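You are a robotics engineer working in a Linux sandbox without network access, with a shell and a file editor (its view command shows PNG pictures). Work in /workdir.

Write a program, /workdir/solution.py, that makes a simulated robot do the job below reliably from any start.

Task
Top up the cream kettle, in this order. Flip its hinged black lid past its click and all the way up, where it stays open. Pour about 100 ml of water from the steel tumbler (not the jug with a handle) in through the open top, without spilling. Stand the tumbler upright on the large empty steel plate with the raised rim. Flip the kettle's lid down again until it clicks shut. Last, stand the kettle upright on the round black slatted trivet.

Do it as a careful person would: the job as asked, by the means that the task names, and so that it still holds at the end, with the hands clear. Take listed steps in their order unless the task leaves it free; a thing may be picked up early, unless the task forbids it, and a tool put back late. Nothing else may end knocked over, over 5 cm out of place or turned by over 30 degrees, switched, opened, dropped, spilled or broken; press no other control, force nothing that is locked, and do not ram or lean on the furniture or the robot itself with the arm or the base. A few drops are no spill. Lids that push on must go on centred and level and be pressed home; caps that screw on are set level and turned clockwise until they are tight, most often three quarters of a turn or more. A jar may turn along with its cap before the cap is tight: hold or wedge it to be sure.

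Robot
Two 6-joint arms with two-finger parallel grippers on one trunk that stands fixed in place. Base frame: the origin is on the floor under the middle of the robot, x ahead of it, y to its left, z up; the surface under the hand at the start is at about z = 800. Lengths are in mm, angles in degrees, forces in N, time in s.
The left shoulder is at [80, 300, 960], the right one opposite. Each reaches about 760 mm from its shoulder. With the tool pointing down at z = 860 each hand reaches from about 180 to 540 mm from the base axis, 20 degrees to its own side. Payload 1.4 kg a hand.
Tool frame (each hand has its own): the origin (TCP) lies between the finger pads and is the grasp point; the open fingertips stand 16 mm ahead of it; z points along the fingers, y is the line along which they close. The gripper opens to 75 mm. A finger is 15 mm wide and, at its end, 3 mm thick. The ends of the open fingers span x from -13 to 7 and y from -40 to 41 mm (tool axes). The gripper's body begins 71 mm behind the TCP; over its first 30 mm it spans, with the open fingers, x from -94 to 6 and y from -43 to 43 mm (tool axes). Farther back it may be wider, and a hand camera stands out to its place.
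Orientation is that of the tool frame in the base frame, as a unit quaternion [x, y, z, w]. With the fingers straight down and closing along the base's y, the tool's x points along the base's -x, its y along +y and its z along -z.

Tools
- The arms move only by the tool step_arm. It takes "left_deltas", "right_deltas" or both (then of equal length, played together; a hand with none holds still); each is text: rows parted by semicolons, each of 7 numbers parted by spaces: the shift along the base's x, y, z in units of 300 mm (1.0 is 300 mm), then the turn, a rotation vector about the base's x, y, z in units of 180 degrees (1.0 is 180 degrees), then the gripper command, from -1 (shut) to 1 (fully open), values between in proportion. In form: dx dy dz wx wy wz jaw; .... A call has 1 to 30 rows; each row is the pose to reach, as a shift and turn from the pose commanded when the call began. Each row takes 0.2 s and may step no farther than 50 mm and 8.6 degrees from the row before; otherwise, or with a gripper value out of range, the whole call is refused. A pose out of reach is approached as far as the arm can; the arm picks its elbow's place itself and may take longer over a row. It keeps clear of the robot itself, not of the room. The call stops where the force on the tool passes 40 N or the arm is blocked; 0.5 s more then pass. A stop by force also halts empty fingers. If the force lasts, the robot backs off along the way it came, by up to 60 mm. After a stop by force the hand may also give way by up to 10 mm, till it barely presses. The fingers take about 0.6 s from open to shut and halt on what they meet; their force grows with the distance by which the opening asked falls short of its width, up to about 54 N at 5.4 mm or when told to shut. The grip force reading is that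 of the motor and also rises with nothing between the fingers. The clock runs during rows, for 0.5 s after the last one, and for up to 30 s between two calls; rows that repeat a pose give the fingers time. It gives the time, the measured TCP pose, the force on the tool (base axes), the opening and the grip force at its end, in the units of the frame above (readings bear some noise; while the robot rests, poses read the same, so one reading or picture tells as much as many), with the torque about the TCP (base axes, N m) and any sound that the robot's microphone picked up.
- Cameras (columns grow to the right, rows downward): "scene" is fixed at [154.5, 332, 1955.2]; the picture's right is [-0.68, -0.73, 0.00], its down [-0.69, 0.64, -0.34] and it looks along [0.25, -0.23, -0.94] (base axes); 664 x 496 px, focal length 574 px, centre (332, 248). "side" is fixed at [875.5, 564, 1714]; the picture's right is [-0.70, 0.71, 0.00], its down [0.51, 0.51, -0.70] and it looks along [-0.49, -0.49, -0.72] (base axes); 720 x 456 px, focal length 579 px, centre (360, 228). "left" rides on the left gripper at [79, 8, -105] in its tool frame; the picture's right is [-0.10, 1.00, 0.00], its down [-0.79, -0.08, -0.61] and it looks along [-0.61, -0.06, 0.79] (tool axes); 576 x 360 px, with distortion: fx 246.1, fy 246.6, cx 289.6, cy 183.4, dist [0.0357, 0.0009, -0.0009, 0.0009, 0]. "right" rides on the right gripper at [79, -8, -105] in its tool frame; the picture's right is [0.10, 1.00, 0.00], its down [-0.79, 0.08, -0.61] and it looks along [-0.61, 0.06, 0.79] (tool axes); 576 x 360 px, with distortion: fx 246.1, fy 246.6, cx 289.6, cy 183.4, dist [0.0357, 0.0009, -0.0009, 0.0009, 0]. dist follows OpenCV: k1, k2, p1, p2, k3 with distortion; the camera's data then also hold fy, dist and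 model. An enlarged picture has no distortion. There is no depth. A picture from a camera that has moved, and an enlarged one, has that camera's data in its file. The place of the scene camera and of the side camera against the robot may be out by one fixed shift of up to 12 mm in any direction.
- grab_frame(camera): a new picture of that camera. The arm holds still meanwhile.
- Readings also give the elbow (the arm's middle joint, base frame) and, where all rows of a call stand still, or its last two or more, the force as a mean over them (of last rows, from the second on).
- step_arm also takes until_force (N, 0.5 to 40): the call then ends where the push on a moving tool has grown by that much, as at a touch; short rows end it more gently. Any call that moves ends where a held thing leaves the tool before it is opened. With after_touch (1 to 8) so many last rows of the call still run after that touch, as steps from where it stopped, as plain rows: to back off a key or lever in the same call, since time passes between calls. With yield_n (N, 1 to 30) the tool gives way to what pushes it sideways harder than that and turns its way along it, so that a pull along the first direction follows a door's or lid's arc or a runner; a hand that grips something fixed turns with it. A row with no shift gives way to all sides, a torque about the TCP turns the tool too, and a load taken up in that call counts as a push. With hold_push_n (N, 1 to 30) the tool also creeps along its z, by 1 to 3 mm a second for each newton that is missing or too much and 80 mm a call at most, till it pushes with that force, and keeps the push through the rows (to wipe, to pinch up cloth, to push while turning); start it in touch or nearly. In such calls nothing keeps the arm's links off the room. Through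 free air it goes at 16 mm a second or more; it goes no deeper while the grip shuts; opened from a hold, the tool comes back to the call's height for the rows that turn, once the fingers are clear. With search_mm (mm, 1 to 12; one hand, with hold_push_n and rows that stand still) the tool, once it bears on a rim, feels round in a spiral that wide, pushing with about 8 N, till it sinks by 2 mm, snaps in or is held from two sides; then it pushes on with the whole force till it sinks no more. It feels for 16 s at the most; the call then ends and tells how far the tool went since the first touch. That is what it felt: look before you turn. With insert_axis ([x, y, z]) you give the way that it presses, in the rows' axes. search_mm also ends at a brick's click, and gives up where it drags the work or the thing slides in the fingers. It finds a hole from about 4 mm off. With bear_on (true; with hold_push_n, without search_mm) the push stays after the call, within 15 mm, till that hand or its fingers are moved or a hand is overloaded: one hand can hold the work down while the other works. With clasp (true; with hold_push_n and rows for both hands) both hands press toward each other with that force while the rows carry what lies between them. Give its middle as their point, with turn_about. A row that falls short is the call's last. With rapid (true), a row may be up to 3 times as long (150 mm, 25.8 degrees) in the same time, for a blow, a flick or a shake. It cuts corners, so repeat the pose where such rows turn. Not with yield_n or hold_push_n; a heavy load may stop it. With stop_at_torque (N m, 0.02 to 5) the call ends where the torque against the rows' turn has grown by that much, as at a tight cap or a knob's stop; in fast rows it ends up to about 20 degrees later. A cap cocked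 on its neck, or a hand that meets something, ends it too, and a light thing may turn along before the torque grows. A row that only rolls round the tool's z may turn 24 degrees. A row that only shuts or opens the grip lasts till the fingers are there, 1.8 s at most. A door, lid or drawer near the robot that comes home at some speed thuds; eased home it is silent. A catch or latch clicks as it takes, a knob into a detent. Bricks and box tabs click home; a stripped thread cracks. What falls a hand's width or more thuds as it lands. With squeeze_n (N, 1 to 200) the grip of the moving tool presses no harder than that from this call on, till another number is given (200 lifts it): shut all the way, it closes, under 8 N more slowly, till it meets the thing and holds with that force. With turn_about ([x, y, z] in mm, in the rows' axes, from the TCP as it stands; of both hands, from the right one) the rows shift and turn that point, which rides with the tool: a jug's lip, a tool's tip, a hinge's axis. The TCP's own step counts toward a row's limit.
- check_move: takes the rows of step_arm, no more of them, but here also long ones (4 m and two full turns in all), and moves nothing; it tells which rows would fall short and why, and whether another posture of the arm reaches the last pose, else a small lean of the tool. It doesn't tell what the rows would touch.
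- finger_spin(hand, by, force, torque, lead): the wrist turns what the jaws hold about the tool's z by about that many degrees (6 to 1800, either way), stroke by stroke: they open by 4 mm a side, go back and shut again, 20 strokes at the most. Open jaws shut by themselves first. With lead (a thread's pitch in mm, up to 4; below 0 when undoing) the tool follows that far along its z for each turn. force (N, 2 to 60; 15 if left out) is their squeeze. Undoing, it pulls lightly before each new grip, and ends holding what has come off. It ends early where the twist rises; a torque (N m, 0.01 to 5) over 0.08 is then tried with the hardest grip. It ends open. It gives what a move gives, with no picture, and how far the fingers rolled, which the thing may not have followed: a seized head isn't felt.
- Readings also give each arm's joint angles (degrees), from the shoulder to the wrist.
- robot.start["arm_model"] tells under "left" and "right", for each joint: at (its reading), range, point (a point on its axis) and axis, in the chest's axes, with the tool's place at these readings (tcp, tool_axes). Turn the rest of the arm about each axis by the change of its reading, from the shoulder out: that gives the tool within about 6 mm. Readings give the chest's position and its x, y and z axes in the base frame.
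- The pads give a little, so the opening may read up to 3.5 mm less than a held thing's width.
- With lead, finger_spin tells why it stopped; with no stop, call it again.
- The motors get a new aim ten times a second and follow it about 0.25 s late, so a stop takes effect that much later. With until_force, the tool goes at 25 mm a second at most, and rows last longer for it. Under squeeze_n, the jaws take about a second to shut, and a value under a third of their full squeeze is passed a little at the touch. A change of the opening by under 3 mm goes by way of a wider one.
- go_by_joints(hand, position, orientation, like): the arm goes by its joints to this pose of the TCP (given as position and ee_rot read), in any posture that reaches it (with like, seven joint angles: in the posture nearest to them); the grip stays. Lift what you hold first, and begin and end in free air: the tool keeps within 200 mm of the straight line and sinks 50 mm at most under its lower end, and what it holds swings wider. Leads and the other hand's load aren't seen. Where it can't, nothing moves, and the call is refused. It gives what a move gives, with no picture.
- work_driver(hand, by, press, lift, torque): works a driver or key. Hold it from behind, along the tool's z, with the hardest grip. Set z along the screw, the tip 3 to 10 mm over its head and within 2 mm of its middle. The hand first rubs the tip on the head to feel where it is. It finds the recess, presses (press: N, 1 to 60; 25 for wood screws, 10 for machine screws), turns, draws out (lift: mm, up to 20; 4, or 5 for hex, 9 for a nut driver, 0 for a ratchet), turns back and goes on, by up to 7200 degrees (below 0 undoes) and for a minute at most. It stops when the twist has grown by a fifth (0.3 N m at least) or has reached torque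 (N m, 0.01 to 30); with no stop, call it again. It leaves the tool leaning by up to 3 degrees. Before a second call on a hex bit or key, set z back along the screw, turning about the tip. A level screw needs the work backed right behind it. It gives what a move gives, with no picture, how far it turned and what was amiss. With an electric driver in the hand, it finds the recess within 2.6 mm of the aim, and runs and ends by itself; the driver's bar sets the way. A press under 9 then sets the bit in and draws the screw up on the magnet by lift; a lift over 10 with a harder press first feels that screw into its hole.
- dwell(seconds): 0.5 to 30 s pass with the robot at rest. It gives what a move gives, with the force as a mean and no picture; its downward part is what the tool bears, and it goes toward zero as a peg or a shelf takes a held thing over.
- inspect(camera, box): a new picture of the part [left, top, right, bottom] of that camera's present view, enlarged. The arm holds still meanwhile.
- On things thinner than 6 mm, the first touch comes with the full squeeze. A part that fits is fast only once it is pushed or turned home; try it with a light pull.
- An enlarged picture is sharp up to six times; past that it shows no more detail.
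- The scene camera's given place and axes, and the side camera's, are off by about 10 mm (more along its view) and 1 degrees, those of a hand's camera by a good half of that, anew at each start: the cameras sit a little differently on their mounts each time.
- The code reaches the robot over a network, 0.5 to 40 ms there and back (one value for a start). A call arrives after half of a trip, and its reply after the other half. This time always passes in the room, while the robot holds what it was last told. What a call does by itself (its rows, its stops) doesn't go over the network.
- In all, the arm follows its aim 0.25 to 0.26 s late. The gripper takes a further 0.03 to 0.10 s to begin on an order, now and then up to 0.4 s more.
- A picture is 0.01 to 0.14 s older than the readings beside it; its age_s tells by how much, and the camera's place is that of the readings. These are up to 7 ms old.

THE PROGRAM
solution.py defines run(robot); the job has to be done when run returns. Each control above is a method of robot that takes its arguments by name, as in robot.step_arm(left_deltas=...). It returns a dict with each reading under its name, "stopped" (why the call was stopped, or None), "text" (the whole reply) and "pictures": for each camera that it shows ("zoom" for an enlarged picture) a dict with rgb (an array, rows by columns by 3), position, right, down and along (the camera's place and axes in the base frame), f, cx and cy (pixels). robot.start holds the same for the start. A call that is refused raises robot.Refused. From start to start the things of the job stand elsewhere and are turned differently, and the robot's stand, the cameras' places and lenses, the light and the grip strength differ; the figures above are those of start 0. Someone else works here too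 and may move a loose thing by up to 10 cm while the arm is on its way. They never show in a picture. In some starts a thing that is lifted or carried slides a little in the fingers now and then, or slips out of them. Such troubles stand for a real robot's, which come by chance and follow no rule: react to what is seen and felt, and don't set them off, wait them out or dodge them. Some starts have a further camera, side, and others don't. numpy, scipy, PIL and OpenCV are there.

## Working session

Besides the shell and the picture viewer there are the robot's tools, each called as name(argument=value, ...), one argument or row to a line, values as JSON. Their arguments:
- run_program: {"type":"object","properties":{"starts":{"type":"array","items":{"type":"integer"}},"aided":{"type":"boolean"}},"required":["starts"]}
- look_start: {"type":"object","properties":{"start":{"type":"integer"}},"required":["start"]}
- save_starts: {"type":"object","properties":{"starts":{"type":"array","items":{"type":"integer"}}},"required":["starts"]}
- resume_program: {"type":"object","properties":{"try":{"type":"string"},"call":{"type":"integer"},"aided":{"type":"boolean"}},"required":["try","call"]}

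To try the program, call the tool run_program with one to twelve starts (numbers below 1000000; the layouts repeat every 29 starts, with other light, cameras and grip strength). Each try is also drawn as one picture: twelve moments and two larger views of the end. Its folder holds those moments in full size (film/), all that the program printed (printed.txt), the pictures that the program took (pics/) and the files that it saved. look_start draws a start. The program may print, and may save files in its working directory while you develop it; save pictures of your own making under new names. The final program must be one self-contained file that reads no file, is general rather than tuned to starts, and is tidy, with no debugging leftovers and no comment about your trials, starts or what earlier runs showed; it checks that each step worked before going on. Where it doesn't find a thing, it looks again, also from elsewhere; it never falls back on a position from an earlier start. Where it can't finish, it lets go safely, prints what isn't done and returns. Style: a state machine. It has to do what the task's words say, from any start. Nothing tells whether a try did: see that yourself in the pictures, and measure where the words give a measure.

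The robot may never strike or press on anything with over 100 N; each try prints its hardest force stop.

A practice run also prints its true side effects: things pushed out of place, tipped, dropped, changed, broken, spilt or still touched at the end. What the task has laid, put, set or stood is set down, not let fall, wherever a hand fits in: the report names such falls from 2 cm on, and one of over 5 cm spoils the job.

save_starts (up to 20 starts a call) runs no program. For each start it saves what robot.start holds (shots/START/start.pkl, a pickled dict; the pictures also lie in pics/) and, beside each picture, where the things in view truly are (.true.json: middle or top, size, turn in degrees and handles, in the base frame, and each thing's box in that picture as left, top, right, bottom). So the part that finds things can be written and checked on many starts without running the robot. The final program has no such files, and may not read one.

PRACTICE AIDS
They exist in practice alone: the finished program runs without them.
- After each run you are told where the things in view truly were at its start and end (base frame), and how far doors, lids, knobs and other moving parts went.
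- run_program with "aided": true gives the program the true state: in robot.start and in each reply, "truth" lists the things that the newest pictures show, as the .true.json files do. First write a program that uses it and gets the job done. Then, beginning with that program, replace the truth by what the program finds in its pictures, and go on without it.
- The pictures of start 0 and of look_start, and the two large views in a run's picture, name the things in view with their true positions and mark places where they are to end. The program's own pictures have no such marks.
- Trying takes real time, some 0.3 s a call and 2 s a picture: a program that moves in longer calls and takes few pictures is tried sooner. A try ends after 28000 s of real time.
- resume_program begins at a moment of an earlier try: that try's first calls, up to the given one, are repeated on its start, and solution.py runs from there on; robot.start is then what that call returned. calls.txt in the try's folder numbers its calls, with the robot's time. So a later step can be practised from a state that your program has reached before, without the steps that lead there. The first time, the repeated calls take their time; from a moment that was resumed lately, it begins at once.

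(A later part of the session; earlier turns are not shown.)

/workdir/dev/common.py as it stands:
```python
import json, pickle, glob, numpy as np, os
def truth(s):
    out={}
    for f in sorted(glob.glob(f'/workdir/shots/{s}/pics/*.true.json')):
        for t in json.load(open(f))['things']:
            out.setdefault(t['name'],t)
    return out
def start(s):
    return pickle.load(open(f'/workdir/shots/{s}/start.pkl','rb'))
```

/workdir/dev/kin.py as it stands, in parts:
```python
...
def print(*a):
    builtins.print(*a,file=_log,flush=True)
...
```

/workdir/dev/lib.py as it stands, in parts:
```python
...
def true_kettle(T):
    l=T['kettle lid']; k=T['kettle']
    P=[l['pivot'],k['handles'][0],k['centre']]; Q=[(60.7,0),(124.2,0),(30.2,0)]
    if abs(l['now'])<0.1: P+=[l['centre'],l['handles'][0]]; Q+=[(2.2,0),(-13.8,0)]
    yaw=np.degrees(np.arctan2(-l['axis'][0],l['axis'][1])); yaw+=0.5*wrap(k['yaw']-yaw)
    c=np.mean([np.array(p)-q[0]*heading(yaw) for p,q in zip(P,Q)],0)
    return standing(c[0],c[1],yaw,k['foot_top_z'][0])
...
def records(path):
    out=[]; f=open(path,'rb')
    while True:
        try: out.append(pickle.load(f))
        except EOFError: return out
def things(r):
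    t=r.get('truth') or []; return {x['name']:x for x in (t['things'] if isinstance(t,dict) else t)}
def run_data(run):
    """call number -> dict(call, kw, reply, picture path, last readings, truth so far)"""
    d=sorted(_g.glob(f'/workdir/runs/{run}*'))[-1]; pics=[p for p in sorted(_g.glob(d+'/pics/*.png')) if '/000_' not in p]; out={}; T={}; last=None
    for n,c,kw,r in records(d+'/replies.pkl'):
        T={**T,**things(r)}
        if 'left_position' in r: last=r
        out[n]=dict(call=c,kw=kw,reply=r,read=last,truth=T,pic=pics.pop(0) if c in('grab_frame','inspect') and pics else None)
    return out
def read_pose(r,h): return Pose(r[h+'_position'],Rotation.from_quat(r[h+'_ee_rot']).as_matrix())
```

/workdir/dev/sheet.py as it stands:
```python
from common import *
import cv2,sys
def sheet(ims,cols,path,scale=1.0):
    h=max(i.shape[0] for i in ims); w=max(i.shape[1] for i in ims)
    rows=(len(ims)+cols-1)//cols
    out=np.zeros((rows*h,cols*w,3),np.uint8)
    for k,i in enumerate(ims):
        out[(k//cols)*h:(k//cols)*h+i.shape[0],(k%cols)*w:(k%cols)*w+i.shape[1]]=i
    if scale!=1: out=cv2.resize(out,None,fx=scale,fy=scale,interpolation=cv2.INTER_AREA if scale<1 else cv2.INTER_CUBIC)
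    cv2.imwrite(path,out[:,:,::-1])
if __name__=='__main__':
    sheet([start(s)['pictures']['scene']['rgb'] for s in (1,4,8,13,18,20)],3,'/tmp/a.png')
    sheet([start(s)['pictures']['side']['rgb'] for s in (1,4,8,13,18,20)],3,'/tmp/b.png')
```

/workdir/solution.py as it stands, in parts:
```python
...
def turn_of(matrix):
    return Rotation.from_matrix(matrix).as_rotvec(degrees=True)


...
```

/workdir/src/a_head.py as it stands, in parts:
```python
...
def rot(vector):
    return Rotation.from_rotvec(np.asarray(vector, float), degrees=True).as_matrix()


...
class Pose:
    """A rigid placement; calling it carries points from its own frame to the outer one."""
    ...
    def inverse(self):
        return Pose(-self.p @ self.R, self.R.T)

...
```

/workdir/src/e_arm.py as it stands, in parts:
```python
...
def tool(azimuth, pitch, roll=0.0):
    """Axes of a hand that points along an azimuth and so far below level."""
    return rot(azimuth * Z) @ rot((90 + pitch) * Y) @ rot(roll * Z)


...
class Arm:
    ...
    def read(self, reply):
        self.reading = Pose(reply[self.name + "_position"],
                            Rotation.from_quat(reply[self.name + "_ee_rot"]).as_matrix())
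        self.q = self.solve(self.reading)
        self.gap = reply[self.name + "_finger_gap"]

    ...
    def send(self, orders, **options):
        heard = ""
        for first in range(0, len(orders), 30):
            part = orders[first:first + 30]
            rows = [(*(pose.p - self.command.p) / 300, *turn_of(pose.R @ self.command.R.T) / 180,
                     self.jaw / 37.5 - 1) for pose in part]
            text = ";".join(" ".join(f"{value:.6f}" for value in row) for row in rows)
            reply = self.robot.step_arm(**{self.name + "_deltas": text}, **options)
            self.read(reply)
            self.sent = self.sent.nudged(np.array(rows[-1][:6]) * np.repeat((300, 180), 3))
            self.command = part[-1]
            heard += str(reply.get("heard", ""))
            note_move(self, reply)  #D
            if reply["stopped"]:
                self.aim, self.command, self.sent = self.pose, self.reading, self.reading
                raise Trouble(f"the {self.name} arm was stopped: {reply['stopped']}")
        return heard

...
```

View /tmp/a.png

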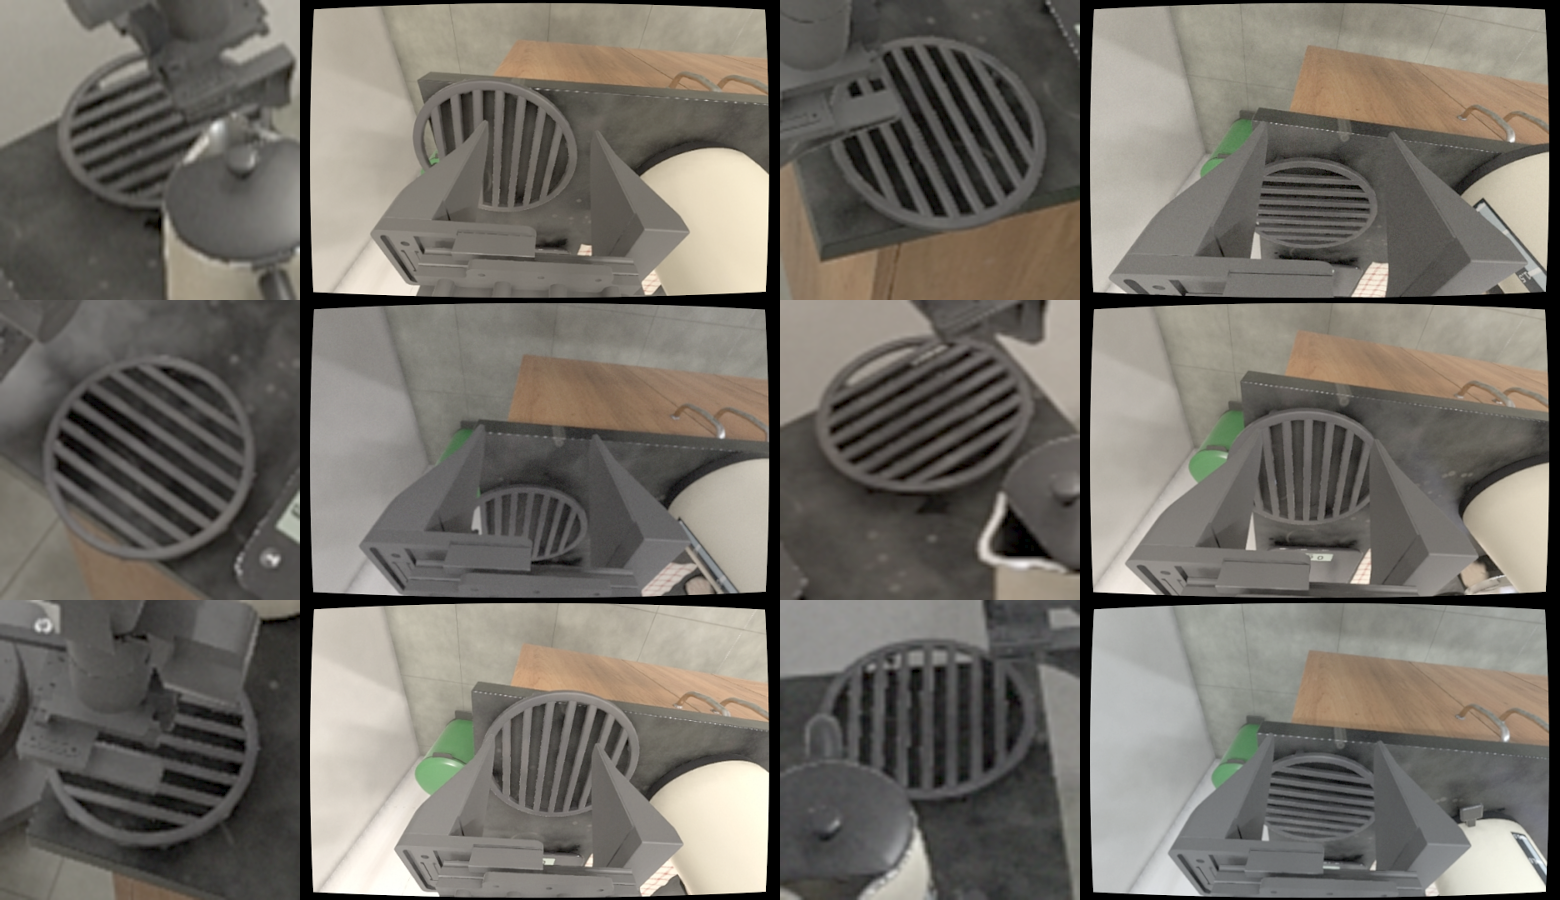

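```bash
cd /workdir/dev; cat >> lib.py <<'E'
def kettle_points(T):
    l=T['kettle lid']; k=T['kettle']
    return np.array([l['pivot'],k['handles'][0],l['handles'][0],l['centre'],np.array(l['pivot'])+150*np.array(l['axis']),np.array(l['pivot'])-150*np.array(l['axis'])],float)
_KP=np.mean([true_kettle(truth(s)).inverse()(kettle_points(truth(s))) for s in range(12)],0)
def full_kettle(T):
    P=kettle_points(T); R=Rotation.align_vectors(P-P.mean(0),_KP-_KP.mean(0))[0].as_matrix()
    return Pose(P.mean(0)-R@_KP.mean(0),R)
E
cat > /tmp/e.py <<'E'
from lib import *
import re
for s in (0,8,1,14,20,28):
    d=f'/workdir/runs/024_start{s}'; L=open(d+'/log.txt').read()
    n0=int(re.findall(r'\[(\d+) \d+s\] ===== carry_kettle',L)[-1]); R=run_data(f'024_start{s}')
    print('start',s)
    for n in range(n0-1,n0+18):
        if n in R and R[n]['call']=='step_arm':
            K=full_kettle(R[n]['truth']); up=rot(-K.yaw*Z)@K.R[:,2]
            m=re.search(rf'\[{n} \d+s\]    mv (.*)',L)
            print(n,K.p,round(K.yaw),'lean(k x,y)',np.degrees(up[:2]),R[n]['truth']['kettle']['tilt'],re.sub(' +',' ',m.group(1))[:110] if m else '')
E
./py /tmp/e.py
```

```text
start 0
155 [503.9 -43.5 800. ] -38 lean(k x,y) [-0.  0.] 0 r [579.3 -86.8 980.8] e [-0.1 2.2 1.3] [-0. 0.2 0.6] F [-1.7 -1.1 2.1] gap 24.7 w 
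158 [503.9 -43.5 800. ] -38 lean(k x,y) [-0.  0.] 0 r [579.1 -86.7 981.1] e [-0.3 2.4 1.6] [-0.1 0.2 0.7] F [-2.5 -0.3 0.8] gap 24.7 w 0.0
159 [503.9 -43.5 800. ] -38 lean(k x,y) [-0.  0.] 0 r [579.1 -87.1 982.1] e [-0.1 -0.2 1.3] [-0. -0.1 0.1] F [ 3.2 -0.3 -5.3] gap 24.7 w 5.0
160 [ 445.7 -280.4  823.1] -73 lean(k x,y) [ 4.2 -0.6] 4 r [ 487.9 -366.5 994.1] e [-4.2 5.4 -4.7] [0.3 1. 1.6] F [-1.8 0.5 -4.2] gap 22.6 w 3.0
166 [ 447.4 -280.   822.6] -73 lean(k x,y) [ 3.7 -1.1] 4 r [ 487.3 -364.3 994.2] e [-4.8 7.6 -4.5] [-0.1 0.7 2.2] F [ 3.1 -0.8 -2.2] gap 22.6 w 3.0
167 [ 445.9 -279.1  818.1] -71 lean(k x,y) [ 0.1 -0. ] 0 r [ 487.1 -364. 994.2] e [-0.8 2.5 0.1] [-0.3 -0.2 0.7] F [-0.4 -0.6 -0.3] gap 59.8 w 
168 [ 445.9 -279.1  818.1] -71 lean(k x,y) [ 0.1 -0. ] 0 r [ 467.3 -384.9 991.8] e [-0. -1.1 -2.8] [ 0.2 0.5 -0.5] F [ 4.7 -0.6 -4.5] gap 59.8 w 
169 [ 445.9 -279.1  818.1] -71 lean(k x,y) [ 0.1 -0. ] 0 r [ 439.2 -414.9 997. ] e [ 1.5 -1.4 1.9] [-0. -0.1 -0. ] F [ 2.5 -0.3 -2.8] gap 59.8 w 
170 [ 445.9 -279.1  818.1] -71 lean(k x,y) [ 0.1 -0. ] 0 r [ 244.8 -300.1 1078.2] e [-0.2 -0.1 -1.8] [-0.3 0.1 -0. ] F [-0.8 -3. -4.6] gap 59.8 w 
start 8
190 [505.  -96.4 800. ] -43 lean(k x,y) [-0. -0.] 0 r [ 575.3 -147.3 979.9] e [-1.5 0.9 0.4] [0.3 0.4 0.7] F [-1.3 -0.9 0.3] gap 24.8 w 
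193 [505.  -96.4 800. ] -43 lean(k x,y) [-0. -0.] 0 r [ 575.1 -147.4 980.1] e [-1.7 0.8 0.6] [0.3 0.4 0.7] F [ 1.2 -1.3 -0.2] gap 24.8 w 0.0
194 [505.  -96.4 800. ] -43 lean(k x,y) [-0. -0.] 0 r [ 575.3 -147.4 981.3] e [-0. -0.1 1.4] [ 0.1 -0.2 0. ] F [-0.5 -0.3 -4.7] gap 24.8 w 5.0
195 [ 466.5 -333.2  819.5] -79 lean(k x,y) [5.2 0.6] 5 r [ 494.5 -429. 993.6] e [-1.1 0.1 -4.3] [ 0.9 1. -0.1] F [-1.9 1.2 0.4] gap 23.2 w 3.0
200 [ 466.6 -334.   819.4] -79 lean(k x,y) [5.2 0.6] 5 r [ 495.1 -429.3 992.6] e [-0.5 -0.2 -5.4] [ 1.2 1.1 -0.2] F [-0.6 0.5 0. ] gap 23.2 w 3.0
201 [ 467.1 -334.3  819.6] -79 lean(k x,y) [6.6 0.6] 7 r [ 495.3 -429.5 992.7] e [ 0.8 -0.5 -0.8] [ 0.1 0.1 -0.2] F [-0.8 -0.2 -1.2] gap 60.4 w 
202 [ 467.1 -333.7  820. ] -79 lean(k x,y) [7.1 0.6] 7 r [ 472.7 -445.1 990.9] e [-0.5 1.6 -1.9] [-0. 0. 0.4] F [ 1.9 -1.4 -3.4] gap 60.4 w 
203 [ 467.1 -333.7  820. ] -79 lean(k x,y) [7.1 0.6] 7 r [ 440.3 -472.3 994.1] e [0.4 0.1 1.4] [-0.1 -0.1 -0. ] F [ 3.7 -1.4 -2.1] gap 60.4 w 
204 [ 467.1 -333.7  820. ] -79 lean(k x,y) [7.1 0.6] 7 r [ 244.8 -300.8 1080. ] e [-0.2 -0.8 0. ] [-0. 0. 0.] F [ 0.2 -1.6 -2.6] gap 60.4 w 
start 1
start 14
190 [502.4 -48.6 800.2] -37 lean(k x,y) [ 0.2 -0. ] 0 r [575.9 -93.3 982.8] e [-0.5 1.7 3.3] [ 0.1 -0.6 0.7] F [-1.9 -0.6 0.9] gap 24.8 w 
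193 [502.4 -48.6 800.2] -37 lean(k x,y) [ 0.2 -0. ] 0 r [575.5 -93.9 983.2] e [-0.9 1.1 3.7] [ 0.2 -0.8 0.8] F [ 3.7 -0.4 -0.2] gap 24.8 w 0.0
194 [502.4 -48.6 800.2] -37 lean(k x,y) [ 0.2 -0. ] 0 r [575.6 -93.8 983.9] e [-0.2 -0.5 1.1] [ 0. -0.5 0.2] F [ 1.8 -0.3 -5.6] gap 24.8 w 5.0
195 [ 480.5 -271.3  818.5] -71 lean(k x,y) [ 0.6 -0.1] 1 r [ 514.2 -353. 996.8] e [-2.4 1.5 -4. ] [-0.1 0.4 0.5] F [-2.2 0.7 -1.4] gap 24.8 w 3.0
198 [ 479.4 -271.2  818.3] -71 lean(k x,y) [ 0.2 -0.1] 0 r [ 513.4 -352.1 996.7] e [-3.3 2.4 -4.1] [-0.3 0.1 1. ] F [-1.5 1.1 0.9] gap 24.8 w 3.0
199 [ 480.  -270.8  818. ] -71 lean(k x,y) [ 0. -0.] 0 r [ 513.3 -351.8 996.8] e [-0.9 1.2 0. ] [-0.3 -0.3 0.6] F [0. 1.1 0. ] gap 59.8 w 
200 [ 480.  -270.8  818. ] -71 lean(k x,y) [ 0. -0.] 0 r [ 494.6 -372.5 993.3] e [ 0.9 -0.7 -3.6] [ 0.5 0.9 -0.3] F [ 0. 1.2 -0.5] gap 59.8 w 
201 [ 480.  -270.8  818. ] -71 lean(k x,y) [ 0. -0.] 0 r [ 464.2 -401.7 997.5] e [ 0.1 -0. 0.7] [-0.2 -0.4 -0.3] F [ 2.2 -0.9 -2.7] gap 59.8 w 
202 [ 480.  -270.8  818. ] -71 lean(k x,y) [ 0. -0.] 0 r [ 245.2 -301. 1081.6] e [ 0.2 -1. 1.6] [-0.4 0.3 -0.2] F [-0.9 -1.7 -2.5] gap 59.8 w 
start 20
235 [ 569.6 -113.4  800. ] -49 lean(k x,y) [0. 0.] 0 r [ 636. -168.9 980.5] e [-0.8 2.8 1. ] [-0.1 0.3 0.6] F [-2. -0.5 1.3] gap 24.3 w 
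238 [ 569.6 -113.4  800. ] -49 lean(k x,y) [0. 0.] 0 r [ 635.9 -168.3 981. ] e [-0.9 3.4 1.5] [0. 0.2 0.6] F [ 3.5 0. -0.5] gap 24.3 w 0.0
239 [ 569.6 -113.4  800. ] -49 lean(k x,y) [0. 0.] 0 r [ 636. -168.2 981.8] e [-0. 0.7 1.3] [ 0. -0.2 0.2] F [-0.8 -0.8 -5.3] gap 24.3 w 5.0
240 [ 625.7 -358.   818.5] -70 lean(k x,y) [ 0.4 -0. ] 0 r [ 668.3 -434.9 999.5] e [-2.6 2.5 1. ] [0.1 0. 1.1] F [-0.9 -0.6 -0.4] gap 24.4 w 3.0
245 [ 626.1 -357.8  818.1] -69 lean(k x,y) [ 0.1 -0.1] 0 r [ 668.1 -434.5 999. ] e [-2.8 2.9 0.5] [-0.2 -0.3 1.4] F [-4.9 2. -0.1] gap 24.3 w 3.0
246 [ 626.2 -357.8  818. ] -70 lean(k x,y) [ 0.  -0.1] 0 r [ 668.2 -434.2 999.3] e [-0.1 0.7 -0.2] [-0.3 -0.1 0.3] F [-4. 1.5 0.2] gap 60.3 w 
247 [ 626.2 -357.8  818. ] -70 lean(k x,y) [ 0.  -0.1] 0 r [ 651.7 -455.5 992.3] e [ 2. -0.3 -7.2] [ 0.3 0.6 -0.1] F [ 5.1 -2.5 -1.3] gap 60.3 w 
248 [ 626.2 -357.8  818. ] -70 lean(k x,y) [ 0.  -0.1] 0 r [ 621.3 -486.9 1000.5] e [-0.6 -0.2 0.9] [0.2 0. 0. ] F [ 5. -2.3 -1.9] gap 60.3 w 
249 [ 626.2 -357.8  818. ] -70 lean(k x,y) [ 0.  -0.1] 0 r [ 243.7 -298.2 1085.9] e [-1.3 1.8 5.9] [-0.5 0. 0.2] F [-1.1 -1.8 -2.3] gap 60.3 w 
start 28
154 [469.8 -67.9 800. ] -41 lean(k x,y) [-0. -0.] 0 r [ 542.1 -115.8 980.1] e [-1.9 1.2 0.6] [0.4 0.4 0.5] F [-0.4 -1.5 2. ] gap 25.1 w 
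157 [469.5 -67.3 800.1] -41 lean(k x,y) [ 0.1 -0.1] 0 r [ 542. -116.1 980.2] e [-2. 0.9 0.7] [0.3 0.4 0.7] F [-0.7 -0.6 -0.8] gap 25.1 w 0.0
158 [469.8 -67.9 800. ] -41 lean(k x,y) [-0. -0.] 0 r [ 542.4 -116.3 981. ] e [ 0.3 -0.5 0.9] [-0. -0.2 -0. ] F [-0.8 -0.5 -4.9] gap 25.1 w 5.0
159 [ 466.3 -238.4  818.6] -68 lean(k x,y) [0.4 0. ] 1 r [ 508.2 -319. 996.9] e [-1.6 1.6 -1.2] [-0.1 0.2 0.6] F [ 0. -0.8 -1.3] gap 25.1 w 3.0
162 [ 465.9 -238.5  818.5] -68 lean(k x,y) [ 0.4 -0. ] 0 r [ 507.9 -318.2 996.9] e [-2. 2.3 -1.2] [-0.2 0.1 1. ] F [-1.5 -0.2 0.4] gap 25.1 w 3.0
163 [ 466.6 -238.2  817.9] -68 lean(k x,y) [-0.1 -0. ] 0 r [ 507.7 -318.2 996.9] e [-0.6 0.7 -0. ] [-0.1 -0.1 0.4] F [-1.3 0.4 0.1] gap 60.1 w 
164 [ 466.6 -238.2  817.9] -68 lean(k x,y) [-0.1 -0. ] 0 r [ 490.7 -339.9 995.5] e [ 0.9 -0.1 -1.3] [-0.1 0.4 -0.1] F [ 2. -1.3 -2.2] gap 60.1 w 
165 [ 466.6 -238.2  817.9] -68 lean(k x,y) [-0.1 -0. ] 0 r [ 462.2 -372.4 994.4] e [-0.7 -0.4 -2.3] [ 0.6 0.4 -0.1] F [ 2.5 -1.4 -2. ] gap 60.1 w 
166 [ 466.6 -238.2  817.9] -68 lean(k x,y) [-0.1 -0. ] 0 r [ 246.6 -300.3 1081.8] e [ 1.6 -0.3 1.8] [-0.6 0.2 0.4] F [-0.1 -0.2 -3.4] gap 60.1 w 
```

View /workdir/start0/pics/000_scene.png

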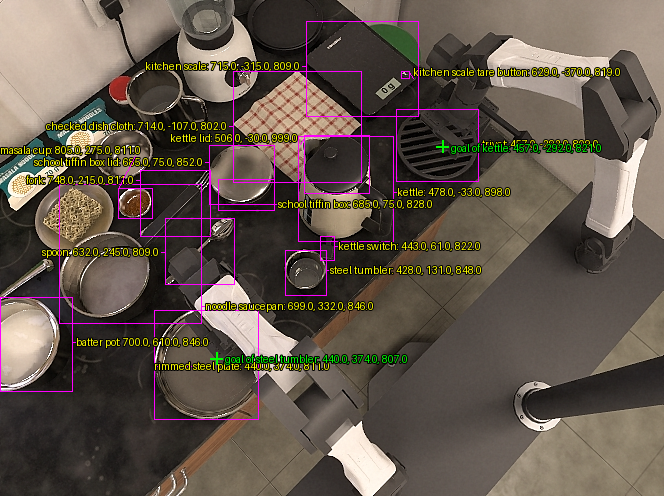

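```bash
cd /workdir/dev; cat > replay.py <<'E'
from lib import *
# replay.py RUN CALL cut1 cut2 ... : writes a solution.py that plays the call's rows in pieces
R=run_data(sys.argv[1]); kw=R[int(sys.argv[2])]['kw']; key=[k for k in kw if 'deltas' in k][0]
rows=np.array([r.split() for r in kw[key].split(';')],float); cuts=[0]+[int(c) for c in sys.argv[3:]]
print(len(rows)); print((rows*[300,300,300,180,180,180,1])[:, :6])
parts=[]
for a,b in zip(cuts,cuts[1:]):
    base=rows[a-1] if a else np.zeros(7)
    parts.append(';'.join(' '.join(f'{v:.6f}' for v in (*(r[:3]-base[:3]),*turn_of(rot(180*r[3:6])@rot(180*base[3:6]).T)/180,r[6])) for r in rows[a:b]))
open('/workdir/solution.py','w').write(f'''import pickle
def run(robot):
    for k,p in enumerate({parts!r}):
        r=robot.step_arm({key}=p)
        pickle.dump((k,"step_arm",{{}},{{a:b for a,b in r.items() if a!="pictures"}}),open("replies.pkl","ab"))
        print(r["stopped"])
        if r["stopped"]: break
''')
for n in (155,159,160): print(R[n]['reply']['right_gripper_force'],R[n]['truth']['trivet'])
E
./py replay.py 024_start0 160 22 24 26 28 30; grep -E "see_load" ../runs/024_start{0,8,14}/log.txt | sed -E 's/ +/ /g' | cut -c1-220;  sed -n 158,164p ../runs/024_start0/calls.txt | cut -c1-100
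```

```text
30
[[   0.1    0.1   12.3    0.2   -1.1    0.1]
 [   0.5    0.3   27.5    0.5   -2.6    0.1]
 [  -0.2    0.3   43.2    0.7   -3.8    0.2]
 [  -1.3    0.3   60.2    0.9   -4.9    0.3]
 [  -2.8    0.2   77.2    1.1   -6.1    0.4]
 [  -4.5    0.1   93.1    1.3   -7.3    0.4]
 [  -6.2   -0.   106.6    1.6   -8.5    0.5]
 [  -7.8   -0.1  116.6    1.8   -9.7    0.6]
 [ -11.3   -8.4  113.5    1.9  -10.3   -0.6]
 [ -16.5  -26.3  111.7    1.8  -10.3   -2.9]
 [ -24.3  -53.1  109.2    1.7  -10.3   -6.3]
 [ -34.1  -86.2  106.2    1.5  -10.3  -10.6]
 [ -45.  -123.3  102.9    1.1  -10.2  -15.3]
 [ -56.3 -161.7   99.7    0.7  -10.   -20.2]
 [ -67.9 -198.3   96.5    0.2   -9.8  -24.6]
 [ -78.1 -231.4   94.    -0.2   -9.5  -28.8]
 [ -86.1 -258.4   92.3   -0.6   -9.3  -32.2]
 [ -91.6 -276.5   91.3   -0.8   -9.2  -34.5]
 [ -93.5 -283.1   91.    -0.9   -9.1  -35.4]
 [ -92.1 -284.    82.3   -0.7   -7.7  -35.5]
 [ -90.7 -284.9   71.8   -0.5   -6.3  -35.6]
 [ -90.3 -285.2   63.9   -0.4   -5.3  -35.7]
 [ -90.  -285.5   55.3   -0.3   -4.3  -35.7]
 [ -89.8 -285.7   46.3   -0.2   -3.3  -35.8]
 [ -89.7 -285.9   37.2   -0.1   -2.3  -35.9]
 [ -89.7 -286.    28.3   -0.    -1.4  -36. ]
 [ -89.8 -286.1   19.9    0.1   -0.4  -36. ]
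 [ -89.9 -286.1   12.2    0.2    0.5  -36.1]
 [ -90.2 -286.     5.5    0.3    1.5  -36.1]
 [ -90.5 -286.     0.1    0.4    2.4  -36.2]]
54.1 {'name': 'trivet', 'centre': [457.0, -292.0, 809.0], 'size': [180.0, 180.0, 18.0], 'yaw': 58.0, 'tilt': 0, 'foot_top_z': [800.0, 818.0]}
54.1 {'name': 'trivet', 'centre': [457.0, -292.0, 809.0], 'size': [180.0, 180.0, 18.0], 'yaw': 58.0, 'tilt': 0, 'foot_top_z': [800.0, 818.0]}
54.1 {'name': 'trivet', 'centre': [457.0, -292.0, 809.0], 'size': [180.0, 180.0, 18.0], 'yaw': 58.0, 'tilt': 0, 'foot_top_z': [800.0, 818.0]}
../runs/024_start0/log.txt:[83 154s] see_load tumbler [441.2 134.3 837.2 -22.8 5.1] [ 4.9 -0.3 -0.2 -0.5 -5.7 1.5 0.4 0.1 0.1] [96. 78.2] TRUE [435. 133. 833. 100. 6.]
../runs/024_start0/log.txt:[87 162s] see_load tumbler [ 597.1 9.4 1040. -40.5 28.8] [ 0.2 -1. -0.3 -1.9 -2.3 -1.3 0. 0. 0. ] [ 0. 80.2] TRUE [ 569. 1. 1017. 88. 29.]
../runs/024_start0/log.txt:[95 177s] see_load tumbler [442.6 374.8 846.6 11.5 2. ] [ 3.5 -1.4 -0.7 0.7 2.1 0.5 -0.7 -0.2 -0.2] [86.5 69.5] TRUE [443. 370. 849. 135. 2.]
../runs/024_start8/log.txt:[119 213s] see_load tumbler [526.1 115.7 836.1 -22.4 1.9] [ 1.4 2.2 0.7 0.3 -2.2 -0.1 1.5 -0.8 -0.4] [84.2 84.5] TRUE [523. 116. 835. -94. 2.]
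../runs/024_start8/log.txt:[123 217s] see_load tumbler [ 567.4 -3.4 1040.8 -24.4 28.3] [ 2.6 -2.4 -0.8 -2.2 -4.3 -1.9 1.1 3.2 0.7] [93.1 84.4] TRUE [ 549. -22. 1013. -89. 28.]
../runs/024_start8/log.txt:[131 235s] see_load tumbler [468.5 321.7 850.1 3.3 1. ] [-1.1 0.8 0. -0.5 -0.9 0.1 -0.3 -2.8 -1.6] [86. 78.2] TRUE [468. 325. 852. -68. 1.]
../runs/024_start14/log.txt:[101 174s] see_load tumbler [460.2 176.2 838.3 -18. 1.6] [ 1.5 2. 0.8 0.8 -2.3 -0.5 1.5 -0.4 -0.8] [95. 85.2] TRUE [457. 176. 837. 15. 2.]
../runs/024_start14/log.txt:[105 182s] see_load tumbler [ 616.8 -54. 1040.9 -59.9 27.3] [ 0.5 -1.2 0.3 0.1 0.4 0.6 -1.7 0.8 0.5] [86.6 91.6] TRUE [ 595. -50. 1014. -25. 27.]
../runs/024_start14/log.txt:[113 198s] see_load tumbler [521.7 366.2 849.4 7.3 1. ] [-1.3 -0. 0.8 0.2 -1.2 -1.1 1.4 1.4 0.3] [81.3 76.3] TRUE [519. 365. 849. 41. 1.]
158 288.0 s step_arm
159 290.1 s step_arm
160 296.6 s step_arm
161 296.6 s inspect
162 299.9 s grab_frame
163 303.1 s inspect
164 306.1 s inspect
```

resume_program(
  try="024_start0",
  call=159,
  aided=true,
)

```text
start 0: the program ran to its end; ended at 299 s after 5 calls; force stops 0; side effects: kettle is still touched; picture: runs/025_start0/film.png
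truly, at the start (base frame, mm): kettle lid middle [506.0, -30.0, 999.0], turned to -0.0 degrees (shut 0.0, open 82.0); steel tumbler middle [428.0, 131.0, 848.0], turned 92.0 degrees; kettle middle [478.0, -33.0, 898.0], turned -173.0 degrees; rimmed steel plate middle [440.0, 374.0, 811.0], turned 173.0 degrees; trivet middle [457.0, -292.0, 809.0], turned 58.0 degrees; kettle switch middle [443.0, 61.0, 822.0], turned to -0.0 degrees (shut 0.0, open 14.0); kitchen scale tare button middle [629.0, -370.0, 819.0], slid to -0.0 (shut 0.0, open 2.0); spoon middle [632.0, 245.0, 809.0], turned -88.0 degrees; noodle saucepan middle [699.0, 332.0, 846.0], turned -87.0 degrees; kitchen scale middle [715.0, -315.0, 809.0], turned -90.0 degrees; school tiffin box lid middle [685.0, 75.0, 852.0], turned -90.0 degrees; school tiffin box middle [685.0, 75.0, 828.0], turned -90.0 degrees; fork middle [748.0, 215.0, 811.0], turned -90.0 degrees; checked dish cloth middle [714.0, -107.0, 802.0], its own corners [[610.0, -5.0, 804.0], [612.0, -211.0, 801.0], [819.0, -207.0, 801.0], [815.0, -5.0, 801.0]], 100% lying open; masala cup middle [805.0, 275.0, 811.0], turned -90.0 degrees; batter pot middle [700.0, 610.0, 846.0], turned -90.0 degrees
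truly, at the end (base frame, mm): kettle lid middle [450.0, -299.0, 1021.0], turned to -0.0 degrees (shut 0.0, open 82.0); steel tumbler middle [446.0, 371.0, 852.0], turned 140.0 degrees; kettle middle [457.0, -319.0, 919.0], turned -74.0 degrees; rimmed steel plate middle [440.0, 374.0, 811.0], turned 173.0 degrees; trivet middle [457.0, -292.0, 809.0], turned 58.0 degrees; kettle switch middle [370.0, -363.0, 840.0], turned to 0.0 degrees (shut 0.0, open 14.0); kitchen scale tare button middle [629.0, -370.0, 819.0], slid to -0.0 (shut 0.0, open 2.0); kitchen scale middle [715.0, -315.0, 809.0], turned -90.0 degrees; checked dish cloth middle [714.0, -107.0, 802.0], its own corners [[610.0, -5.0, 804.0], [612.0, -211.0, 801.0], [819.0, -207.0, 801.0], [815.0, -5.0, 801.0]], 100% lying open
truly, parts that move: kettle lid turns from 0 (shut) to 82 (open) degrees: -0 at the start, -0 to 82 on the way, -0 at the end; kettle switch turns from 0 (shut) to 14 (open) degrees: -0 at the start, -0 to -0 on the way, 0 at the end; kitchen scale tare button slides from 0 (shut) to 2 (open) mm: -0 at the start, -0 to -0 on the way, -0 at the end; blender speed dial turns from 0 (shut) to 120 (open) degrees: 0 at the start, 0 to 0 on the way, 0 at the end; blender drive turns from 0 (shut) to 180 (open) degrees: 0 at the start, 0 to 0 on the way, 0 at the end
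None
None
None
None
None
```

```bash
cd /workdir/dev; cat > kp.py <<'E'
from lib import *
T={}
for n,c,kw,r in records(sorted(__import__('glob').glob(f'/workdir/runs/{sys.argv[1]}*'))[-1]+'/replies.pkl'):
    T={**T,**things(r)}
    if c!='step_arm' or n<int(sys.argv[2]): continue
    K=full_kettle(T); up=rot(-K.yaw*Z)@K.R[:,2]; H=read_pose(r,'right'); h=K.inverse()@H
    print(n,K.p,round(K.yaw),'lean',np.degrees(up[:2]),'hand',H.p,'in k',h.p,turn_of(h.R@tool(118,0,-90).T),'gap',r['right_finger_gap'],r['right_force'],r['right_torque'],'trivet',T['trivet']['centre'],T['trivet']['tilt'])
E
./py kp.py 025 0; ./py kp.py 024_start0 154 | head -5;  ./py kp.py 024_start14 189 | head -5;  ./py kp.py 024_start8 189 | head -5;./py kp.py 024_start28 153 | head -5
```

```text
0 [ 454.3 -281.   855.6] -74 lean [ 3.6 -2.3] hand [ 501.7 -369.  1019.4] in k [ 87.3  27.4 168.6] [-4.2 -0.8 -0.8] gap 22.6 [0.4, -1.0, -6.7] [-0.62, -0.29, 0.13] trivet [457.0, -292.0, 809.0] 0
1 [ 448.7 -280.2  842.4] -74 lean [ 4.6 -0.6] hand [ 501.  -369.6 1004. ] in k [ 87.1  26.8 168.9] [-3.6 -1.1 -1. ] gap 22.6 [2.0, -1.5, -8.1] [-0.63, -0.38, 0.13] trivet [457.0, -292.0, 809.0] 0
2 [ 445.1 -280.3  827.2] -75 lean [5.6 0.6] hand [ 499.6 -370.6  986.7] in k [ 85.2  27.3 168.9] [-4.  -0.8 -0.7] gap 22.6 [0.2, -0.6, -6.3] [-0.6, -0.32, 0.14] trivet [457.0, -292.0, 809.0] 0
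3 [ 448.5 -282.1  823.6] -74 lean [ 4.5 -0.5] hand [ 500.2 -370.5  984.9] in k [ 86.1  27.5 168.3] [-4.1 -0.9 -0.9] gap 22.6 [-0.1, 0.1, -4.8] [-0.52, 0.17, -0.01] trivet [457.0, -292.0, 809.0] 0
4 [ 447.7 -281.6  823.1] -74 lean [ 4.2 -0.7] hand [ 498.8 -370.1  984.9] in k [ 87.1  26.9 168.3] [-3.9 -1.1 -0.8] gap 22.6 [-1.9, -0.2, -1.7] [-0.52, 0.31, 0.04] trivet [457.0, -292.0, 809.0] 0
154 [501.5 -41.7 800.1] -40 lean [ 0.1 -0. ] hand [592.  -90.9 969. ] in k [100.8  20.1 169.1] [-2.1  2.1 -0.5] gap 60.1 [-4.0, -1.4, 2.1] [0.04, -0.06, 0.01] trivet [457.0, -292.0, 809.0] 0
155 [503.9 -43.5 800. ] -38 lean [-0.  0.] hand [591.8 -88.8 969.7] in k [ 97.1  19.3 169.7] [-2.4  2.8 -1.2] gap 24.7 [-1.7, -1.1, 2.1] [-0.08, 0.15, 0.07] trivet [457.0, -292.0, 809.0] 0
158 [503.9 -43.5 800. ] -38 lean [-0.  0.] hand [591.6 -88.6 970. ] in k [ 96.9  19.3 170. ] [-2.4  2.7 -1. ] gap 24.7 [-2.5, -0.3, 0.8] [-0.04, -0.02, -0.03] trivet [457.0, -292.0, 809.0] 0
159 [503.9 -43.5 800. ] -38 lean [-0.  0.] hand [591.7 -89.  971. ] in k [ 97.2  19.  171. ] [-2.3  2.7 -1.1] gap 24.7 [3.2, -0.3, -5.3] [-0.14, -0.3, 0.16] trivet [457.0, -292.0, 809.0] 0
160 [ 445.7 -280.4  823.1] -73 lean [ 4.2 -0.6] hand [ 498.8 -368.4  984.9] in k [ 87.6  27.2 168.4] [-3.8 -0.9 -1.2] gap 22.6 [-1.8, 0.5, -4.2] [-0.38, 0.3, -0.07] trivet [457.0, -292.0, 809.0] 0
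189 [500.  -46.2 800.1] -39 lean [ 0.2 -0. ] hand [595.1 -92.6 968.8] in k [102.5  24.4 168.9] [-1.3  0.3 -0.9] gap 59.8 [-7.7, -1.4, 2.3] [0.03, -0.04, 0.04] trivet [481.0, -276.0, 809.0] 0
190 [502.4 -48.6 800.2] -37 lean [ 0.2 -0. ] hand [593.8 -91.1 971.2] in k [ 97.9  21.7 171.4] [-0.8 -0.  -2.1] gap 24.8 [-1.9, -0.6, 0.9] [-0.33, 0.03, -0.01] trivet [481.0, -276.0, 809.0] 0
193 [502.4 -48.6 800.2] -37 lean [ 0.2 -0. ] hand [593.4 -91.7 971.6] in k [ 97.9  21.  171.8] [-0.6 -0.2 -2. ] gap 24.8 [3.7, -0.4, -0.2] [-0.06, -0.01, 0.05] trivet [481.0, -276.0, 809.0] 0
194 [502.4 -48.6 800.2] -37 lean [ 0.2 -0. ] hand [593.6 -91.6 972.3] in k [ 98.   21.2 172.5] [-0.5 -0.4 -1.9] gap 24.8 [1.8, -0.3, -5.6] [-0.22, -0.26, 0.03] trivet [481.0, -276.0, 809.0] 0
195 [ 480.5 -271.3  818.5] -71 lean [ 0.6 -0.1] hand [ 532.9 -353.2  987.1] in k [ 92.7  23.7 169.5] [-1.4 -0.5 -2.2] gap 24.8 [-2.2, 0.7, -1.4] [-0.51, 0.12, -0.03] trivet [481.0, -276.0, 809.0] 0
189 [503.8 -95.7 800.1] -44 lean [0.1 0. ] hand [ 569.2 -149.7  988. ] in k [ 84.3   6.2 188.1] [ 3.  -3.6  1.1] gap 60.0 [-3.3, -0.6, 1.9] [-0.01, 0.0, -0.04] trivet [470.0, -345.0, 809.0] 0
190 [505.  -96.4 800. ] -43 lean [-0. -0.] hand [ 568.3 -148.   986.8] in k [ 81.5   5.5 186.8] [ 2.4 -3.   1. ] gap 24.8 [-1.3, -0.9, 0.3] [-0.11, 0.14, 0.05] trivet [470.0, -345.0, 809.0] 0
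193 [505.  -96.4 800. ] -43 lean [-0. -0.] hand [ 568.1 -148.1  987. ] in k [ 81.4   5.3 187. ] [ 2.4 -3.   1. ] gap 24.8 [1.2, -1.3, -0.2] [-0.01, 0.11, 0.0] trivet [470.0, -345.0, 809.0] 0
194 [505.  -96.4 800. ] -43 lean [-0. -0.] hand [ 568.2 -148.1  988.2] in k [ 81.5   5.4 188.2] [ 2.6 -3.1  1. ] gap 24.8 [-0.5, -0.3, -4.7] [-0.59, -0.12, -0.05] trivet [470.0, -345.0, 809.0] 0
195 [ 466.5 -333.2  819.5] -79 lean [5.2 0.6] hand [ 490.3 -426.7  999.5] in k [ 79.5   2.8 188.1] [ 2.3 -7.2 -0.6] gap 23.2 [-1.9, 1.2, 0.4] [-0.48, 0.29, 0.09] trivet [470.0, -346.0, 809.0] 5
153 [468.9 -66.7 800.1] -42 lean [ 0.1 -0. ] hand [ 548.9 -116.9  979.4] in k [ 92.6  16.6 179.5] [ 1.3 -2.7  1.3] gap 60.0 [-3.0, -0.6, 1.3] [0.02, -0.04, -0.01] trivet [468.0, -244.0, 809.0] 0
154 [469.8 -67.9 800. ] -41 lean [-0. -0.] hand [ 547.9 -115.7  977.5] in k [ 90.3  15.8 177.5] [ 1.1 -1.9  1.3] gap 25.1 [-0.4, -1.5, 2.0] [-0.15, 0.14, 0.12] trivet [468.0, -244.0, 809.0] 0
157 [469.5 -67.3 800.1] -41 lean [ 0.1 -0.1] hand [ 547.8 -116.   977.6] in k [ 90.6  15.3 177.7] [ 1.  -2.   1.4] gap 25.1 [-0.7, -0.6, -0.8] [-0.24, 0.1, -0.02] trivet [468.0, -244.0, 809.0] 0
158 [469.8 -67.9 800. ] -41 lean [-0. -0.] hand [ 548.2 -116.2  978.4] in k [ 90.9  15.6 178.4] [ 1.2 -2.   1.3] gap 25.1 [-0.8, -0.5, -4.9] [-0.52, -0.21, -0.03] trivet [468.0, -244.0, 809.0] 0
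159 [ 466.3 -238.4  818.6] -68 lean [0.4 0. ] hand [ 515.  -317.1  994.4] in k [ 89.9  15.2 176.6] [ 0.9 -2.4  0.6] gap 25.1 [0.0, -0.8, -1.3] [-0.48, 0.28, 0.02] trivet [468.0, -244.0, 809.0] 0
```

```bash
cd /workdir/dev; ./lg 024_start1/ "measure kettle|=====|TROUBLE" 150 | head -50
```

```text
## calls.txt
## f006_mount0.png
## f010_mount0.png
## f012_kettle0.png
## f013_tumbler0.png
## f014_plate0.png
## f015_trivet0.png
## f017_camera0.png
## f019_camera0.png
## f021_camera0.png
## f023_kettle0.png
## f025_camera0.png
## f027_camera0.png
## f029_camera0.png
## f031_kettle0.png
## f032_kettle0.png
## f033_tumbler0.png
## f034_plate0.png
## f035_trivet0.png
## f037_kettle0.png
## f038_sight0.png
## f050_kettle0.png
## f051_tumbler0.png
## f052_plate0.png
## f053_trivet0.png
## f055_kettle0.png
## f056_sight0.png
## f068_kettle0.png
## f070_kettle0.png
## f071_tumbler0.png
## f072_plate0.png
## f073_trivet0.png
## f075_kettle0.png
## f076_sight0.png
## f087_kettle0.png
## f089_kettle0.png
## f090_kettle0.png
## f091_tumbler0.png
## f092_plate0.png
## f093_trivet0.png
## f095_kettle0.png
## f096_sight0.png
## f107_kettle0.png
## f109_kettle0.png
## f110_kettle0.png
## f111_tumbler0.png
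## f112_plate0.png
## f113_trivet0.png
## f115_kettle0.png
## f116_sight0.pnggrep: /workdir/runs/024_start1/calls.txt/log.txt: Not a directory
grep: /workdir/runs/024_start1/calls.txt/printed.txt: Not a directory
grep: /workdir/runs/024_start1/f006_mount0.png/log.txt: Not a directory
grep: /workdir/runs/024_start1/f006_mount0.png/printed.txt: Not a directory
grep: /workdir/runs/024_start1/f010_mount0.png/log.txt: Not a directory
grep: /workdir/runs/024_start1/f010_mount0.png/printed.txt: Not a directory
grep: /workdir/runs/024_start1/f012_kettle0.png/log.txt: Not a directory
grep: /workdir/runs/024_start1/f012_kettle0.png/printed.txt: Not a directory
grep: /workdir/runs/024_start1/f013_tumbler0.png/log.txt: Not a directory
grep: /workdir/runs/024_start1/f013_tumbler0.png/printed.txt: Not a directory
grep: /workdir/runs/024_start1/f014_plate0.png/log.txt: Not a directory
grep: /workdir/runs/024_start1/f014_plate0.png/printed.txt: Not a directory
grep: /workdir/runs/024_start1/f015_trivet0.png/log.txt: Not a directory
grep: /workdir/runs/024_start1/f015_trivet0.png/printed.txt: Not a directory
grep: /workdir/runs/024_start1/f017_camera0.png/log.txt: Not a directory
grep: /workdir/runs/024_start1/f017_camera0.png/printed.txt: Not a directory
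grep: /workdir/runs/024_start1/f019_camera0.png/log.txt: Not a directory
grep: /workdir/runs/024_start1/f019_camera0.png/printed.txt: Not a directory
grep: /workdir/runs/024_start1/f021_camera0.png/log.txt: Not a directory
grep: /workdir/runs/024_start1/f021_camera0.png/printed.txt: Not a directory
grep: /workdir/runs/024_start1/f023_kettle0.png/log.txt: Not a directory
grep: /workdir/runs/024_start1/f023_kettle0.png/printed.txt: Not a directory
grep: /workdir/runs/024_start1/f025_camera0.png/log.txt: Not a directory
grep: /workdir/runs/024_start1/f025_camera0.png/printed.txt: Not a directory
grep: /workdir/runs/024_start1/f027_camera0.png/log.txt: Not a directory
grep: /workdir/runs/024_start1/f027_camera0.png/printed.txt: Not a directory
grep: /workdir/runs/024_start1/f029_camera0.png/log.txt: Not a directory
grep: /workdir/runs/024_start1/f029_camera0.png/printed.txt: Not a directory
grep: /workdir/runs/024_start1/f031_kettle0.png/log.txt: Not a directory
grep: /workdir/runs/024_start1/f031_kettle0.png/printed.txt: Not a directory
grep: /workdir/runs/024_start1/f032_kettle0.png/log.txt: Not a directory
grep: /workdir/runs/024_start1/f032_kettle0.png/printed.txt: Not a directory
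grep: /workdir/runs/024_start1/f033_tumbler0.png/log.txt: Not a directory
grep: /workdir/runs/024_start1/f033_tumbler0.png/printed.txt: Not a directory
grep: /workdir/runs/024_start1/f034_plate0.png/log.txt: Not a directory
grep: /workdir/runs/024_start1/f034_plate0.png/printed.txt: Not a directory
grep: /workdir/runs/024_start1/f035_trivet0.png/log.txt: Not a directory
grep: /workdir/runs/024_start1/f035_trivet0.png/printed.txt: Not a directory
grep: /workdir/runs/024_start1/f037_kettle0.png/log.txt: Not a directory
grep: /workdir/runs/024_start1/f037_kettle0.png/printed.txt: Not a directory
grep: /workdir/runs/024_start1/f038_sight0.png/log.txt: Not a directory
grep: /workdir/runs/024_start1/f038_sight0.png/printed.txt: Not a directory
grep: /workdir/runs/024_start1/f050_kettle0.png/log.txt: Not a directory
grep: /workdir/runs/024_start1/f050_kettle0.png/printed.txt: Not a directory
grep: /workdir/runs/024_start1/f051_tumbler0.png/log.txt: Not a directory
grep: /workdir/runs/024_start1/f051_tumbler0.png/printed.txt: Not a directory
grep: /workdir/runs/024_start1/f052_plate0.png/log.txt: Not a directory
grep: /workdir/runs/024_start1/f052_plate0.png/printed.txt: Not a directory
grep: /workdir/runs/024_start1/f053_trivet0.png/log.txt: Not a directory
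grep: /workdir/runs/024_start1/f053_trivet0.png/printed.txt: Not a directory
grep: /workdir/runs/024_start1/f055_kettle0.png/log.txt: Not a directory
grep: /workdir/runs/024_start1/f055_kettle0.png/printed.txt: Not a directory
grep: /workdir/runs/024_start1/f056_sight0.png/log.txt: Not a directory
grep: /workdir/runs/024_start1/f056_sight0.png/printed.txt: Not a directory
grep: /workdir/runs/024_start1/f068_kettle0.png/log.txt: Not a directory
grep: /workdir/runs/024_start1/f068_kettle0.png/printed.txt: Not a directory
grep: /workdir/runs/024_start1/f070_kettle0.png/log.txt: Not a directory
grep: /workdir/runs/024_start1/f070_kettle0.png/printed.txt: Not a directory
grep: /workdir/runs/024_start1/f071_tumbler0.png/log.txt: Not a directory
grep: /workdir/runs/024_start1/f071_tumbler0.png/printed.txt: Not a directory
grep: /workdir/runs/024_start1/f072_plate0.png/log.txt: Not a directory
grep: /workdir/runs/024_start1/f072_plate0.png/printed.txt: Not a directory
grep: /workdir/runs/024_start1/f073_trivet0.png/log.txt: Not a directory
grep: /workdir/runs/024_start1/f073_trivet0.png/printed.txt: Not a directory
grep: /workdir/runs/024_start1/f075_kettle0.png/log.txt: Not a directory
grep: /workdir/runs/024_start1/f075_kettle0.png/printed.txt: Not a directory
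grep: /workdir/runs/024_start1/f076_sight0.png/log.txt: Not a directory
grep: /workdir/runs/024_start1/f076_sight0.png/printed.txt: Not a directory
grep: /workdir/runs/024_start1/f087_kettle0.png/log.txt: Not a directory
grep: /workdir/runs/024_start1/f087_kettle0.png/printed.txt: Not a directory
grep: /workdir/runs/024_start1/f089_kettle0.png/log.txt: Not a directory
grep: /workdir/runs/024_start1/f089_kettle0.png/printed.txt: Not a directory
grep: /workdir/runs/024_start1/f090_kettle0.png/log.txt: Not a directory
grep: /workdir/runs/024_start1/f090_kettle0.png/printed.txt: Not a directory
grep: /workdir/runs/024_start1/f091_tumbler0.png/log.txt: Not a directory
grep: /workdir/runs/024_start1/f091_tumbler0.png/printed.txt: Not a directory
grep: /workdir/runs/024_start1/f092_plate0.png/log.txt: Not a directory
grep: /workdir/runs/024_start1/f092_plate0.png/printed.txt: Not a directory
grep: /workdir/runs/024_start1/f093_trivet0.png/log.txt: Not a directory
grep: /workdir/runs/024_start1/f093_trivet0.png/printed.txt: Not a directory
grep: /workdir/runs/024_start1/f095_kettle0.png/log.txt: Not a directory
grep: /workdir/runs/024_start1/f095_kettle0.png/printed.txt: Not a directory
grep: /workdir/runs/024_start1/f096_sight0.png/log.txt: Not a directory
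grep: /workdir/runs/024_start1/f096_sight0.png/printed.txt: Not a directory
grep: /workdir/runs/024_start1/f107_kettle0.png/log.txt: Not a directory
grep: /workdir/runs/024_start1/f107_kettle0.png/printed.txt: Not a directory
grep: /workdir/runs/024_start1/f109_kettle0.png/log.txt: Not a directory
grep: /workdir/runs/024_start1/f109_kettle0.png/printed.txt: Not a directory
grep: /workdir/runs/024_start1/f110_kettle0.png/log.txt: Not a directory
grep: /workdir/runs/024_start1/f110_kettle0.png/printed.txt: Not a directory
grep: /workdir/runs/024_start1/f111_tumbler0.png/log.txt: Not a directory
grep: /workdir/runs/024_start1/f111_tumbler0.png/printed.txt: Not a directory
grep: /workdir/runs/024_start1/f112_plate0.png/log.txt: Not a directory
grep: /workdir/runs/024_start1/f112_plate0.png/printed.txt: Not a directory
grep: /workdir/runs/024_start1/f113_trivet0.png/log.txt: Not a directory
grep: /workdir/runs/024_start1/f113_trivet0.png/printed.txt: Not a directory
grep: /workdir/runs/024_start1/f115_kettle0.png/log.txt: Not a directory
grep: /workdir/runs/024_start1/f115_kettle0.png/printed.txt: Not a directory
grep: /workdir/runs/024_start1/f116_sight0.png/log.txt: Not a directory
grep: /workdir/runs/024_start1/f116_sight0.png/printed.txt: Not a directory
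```

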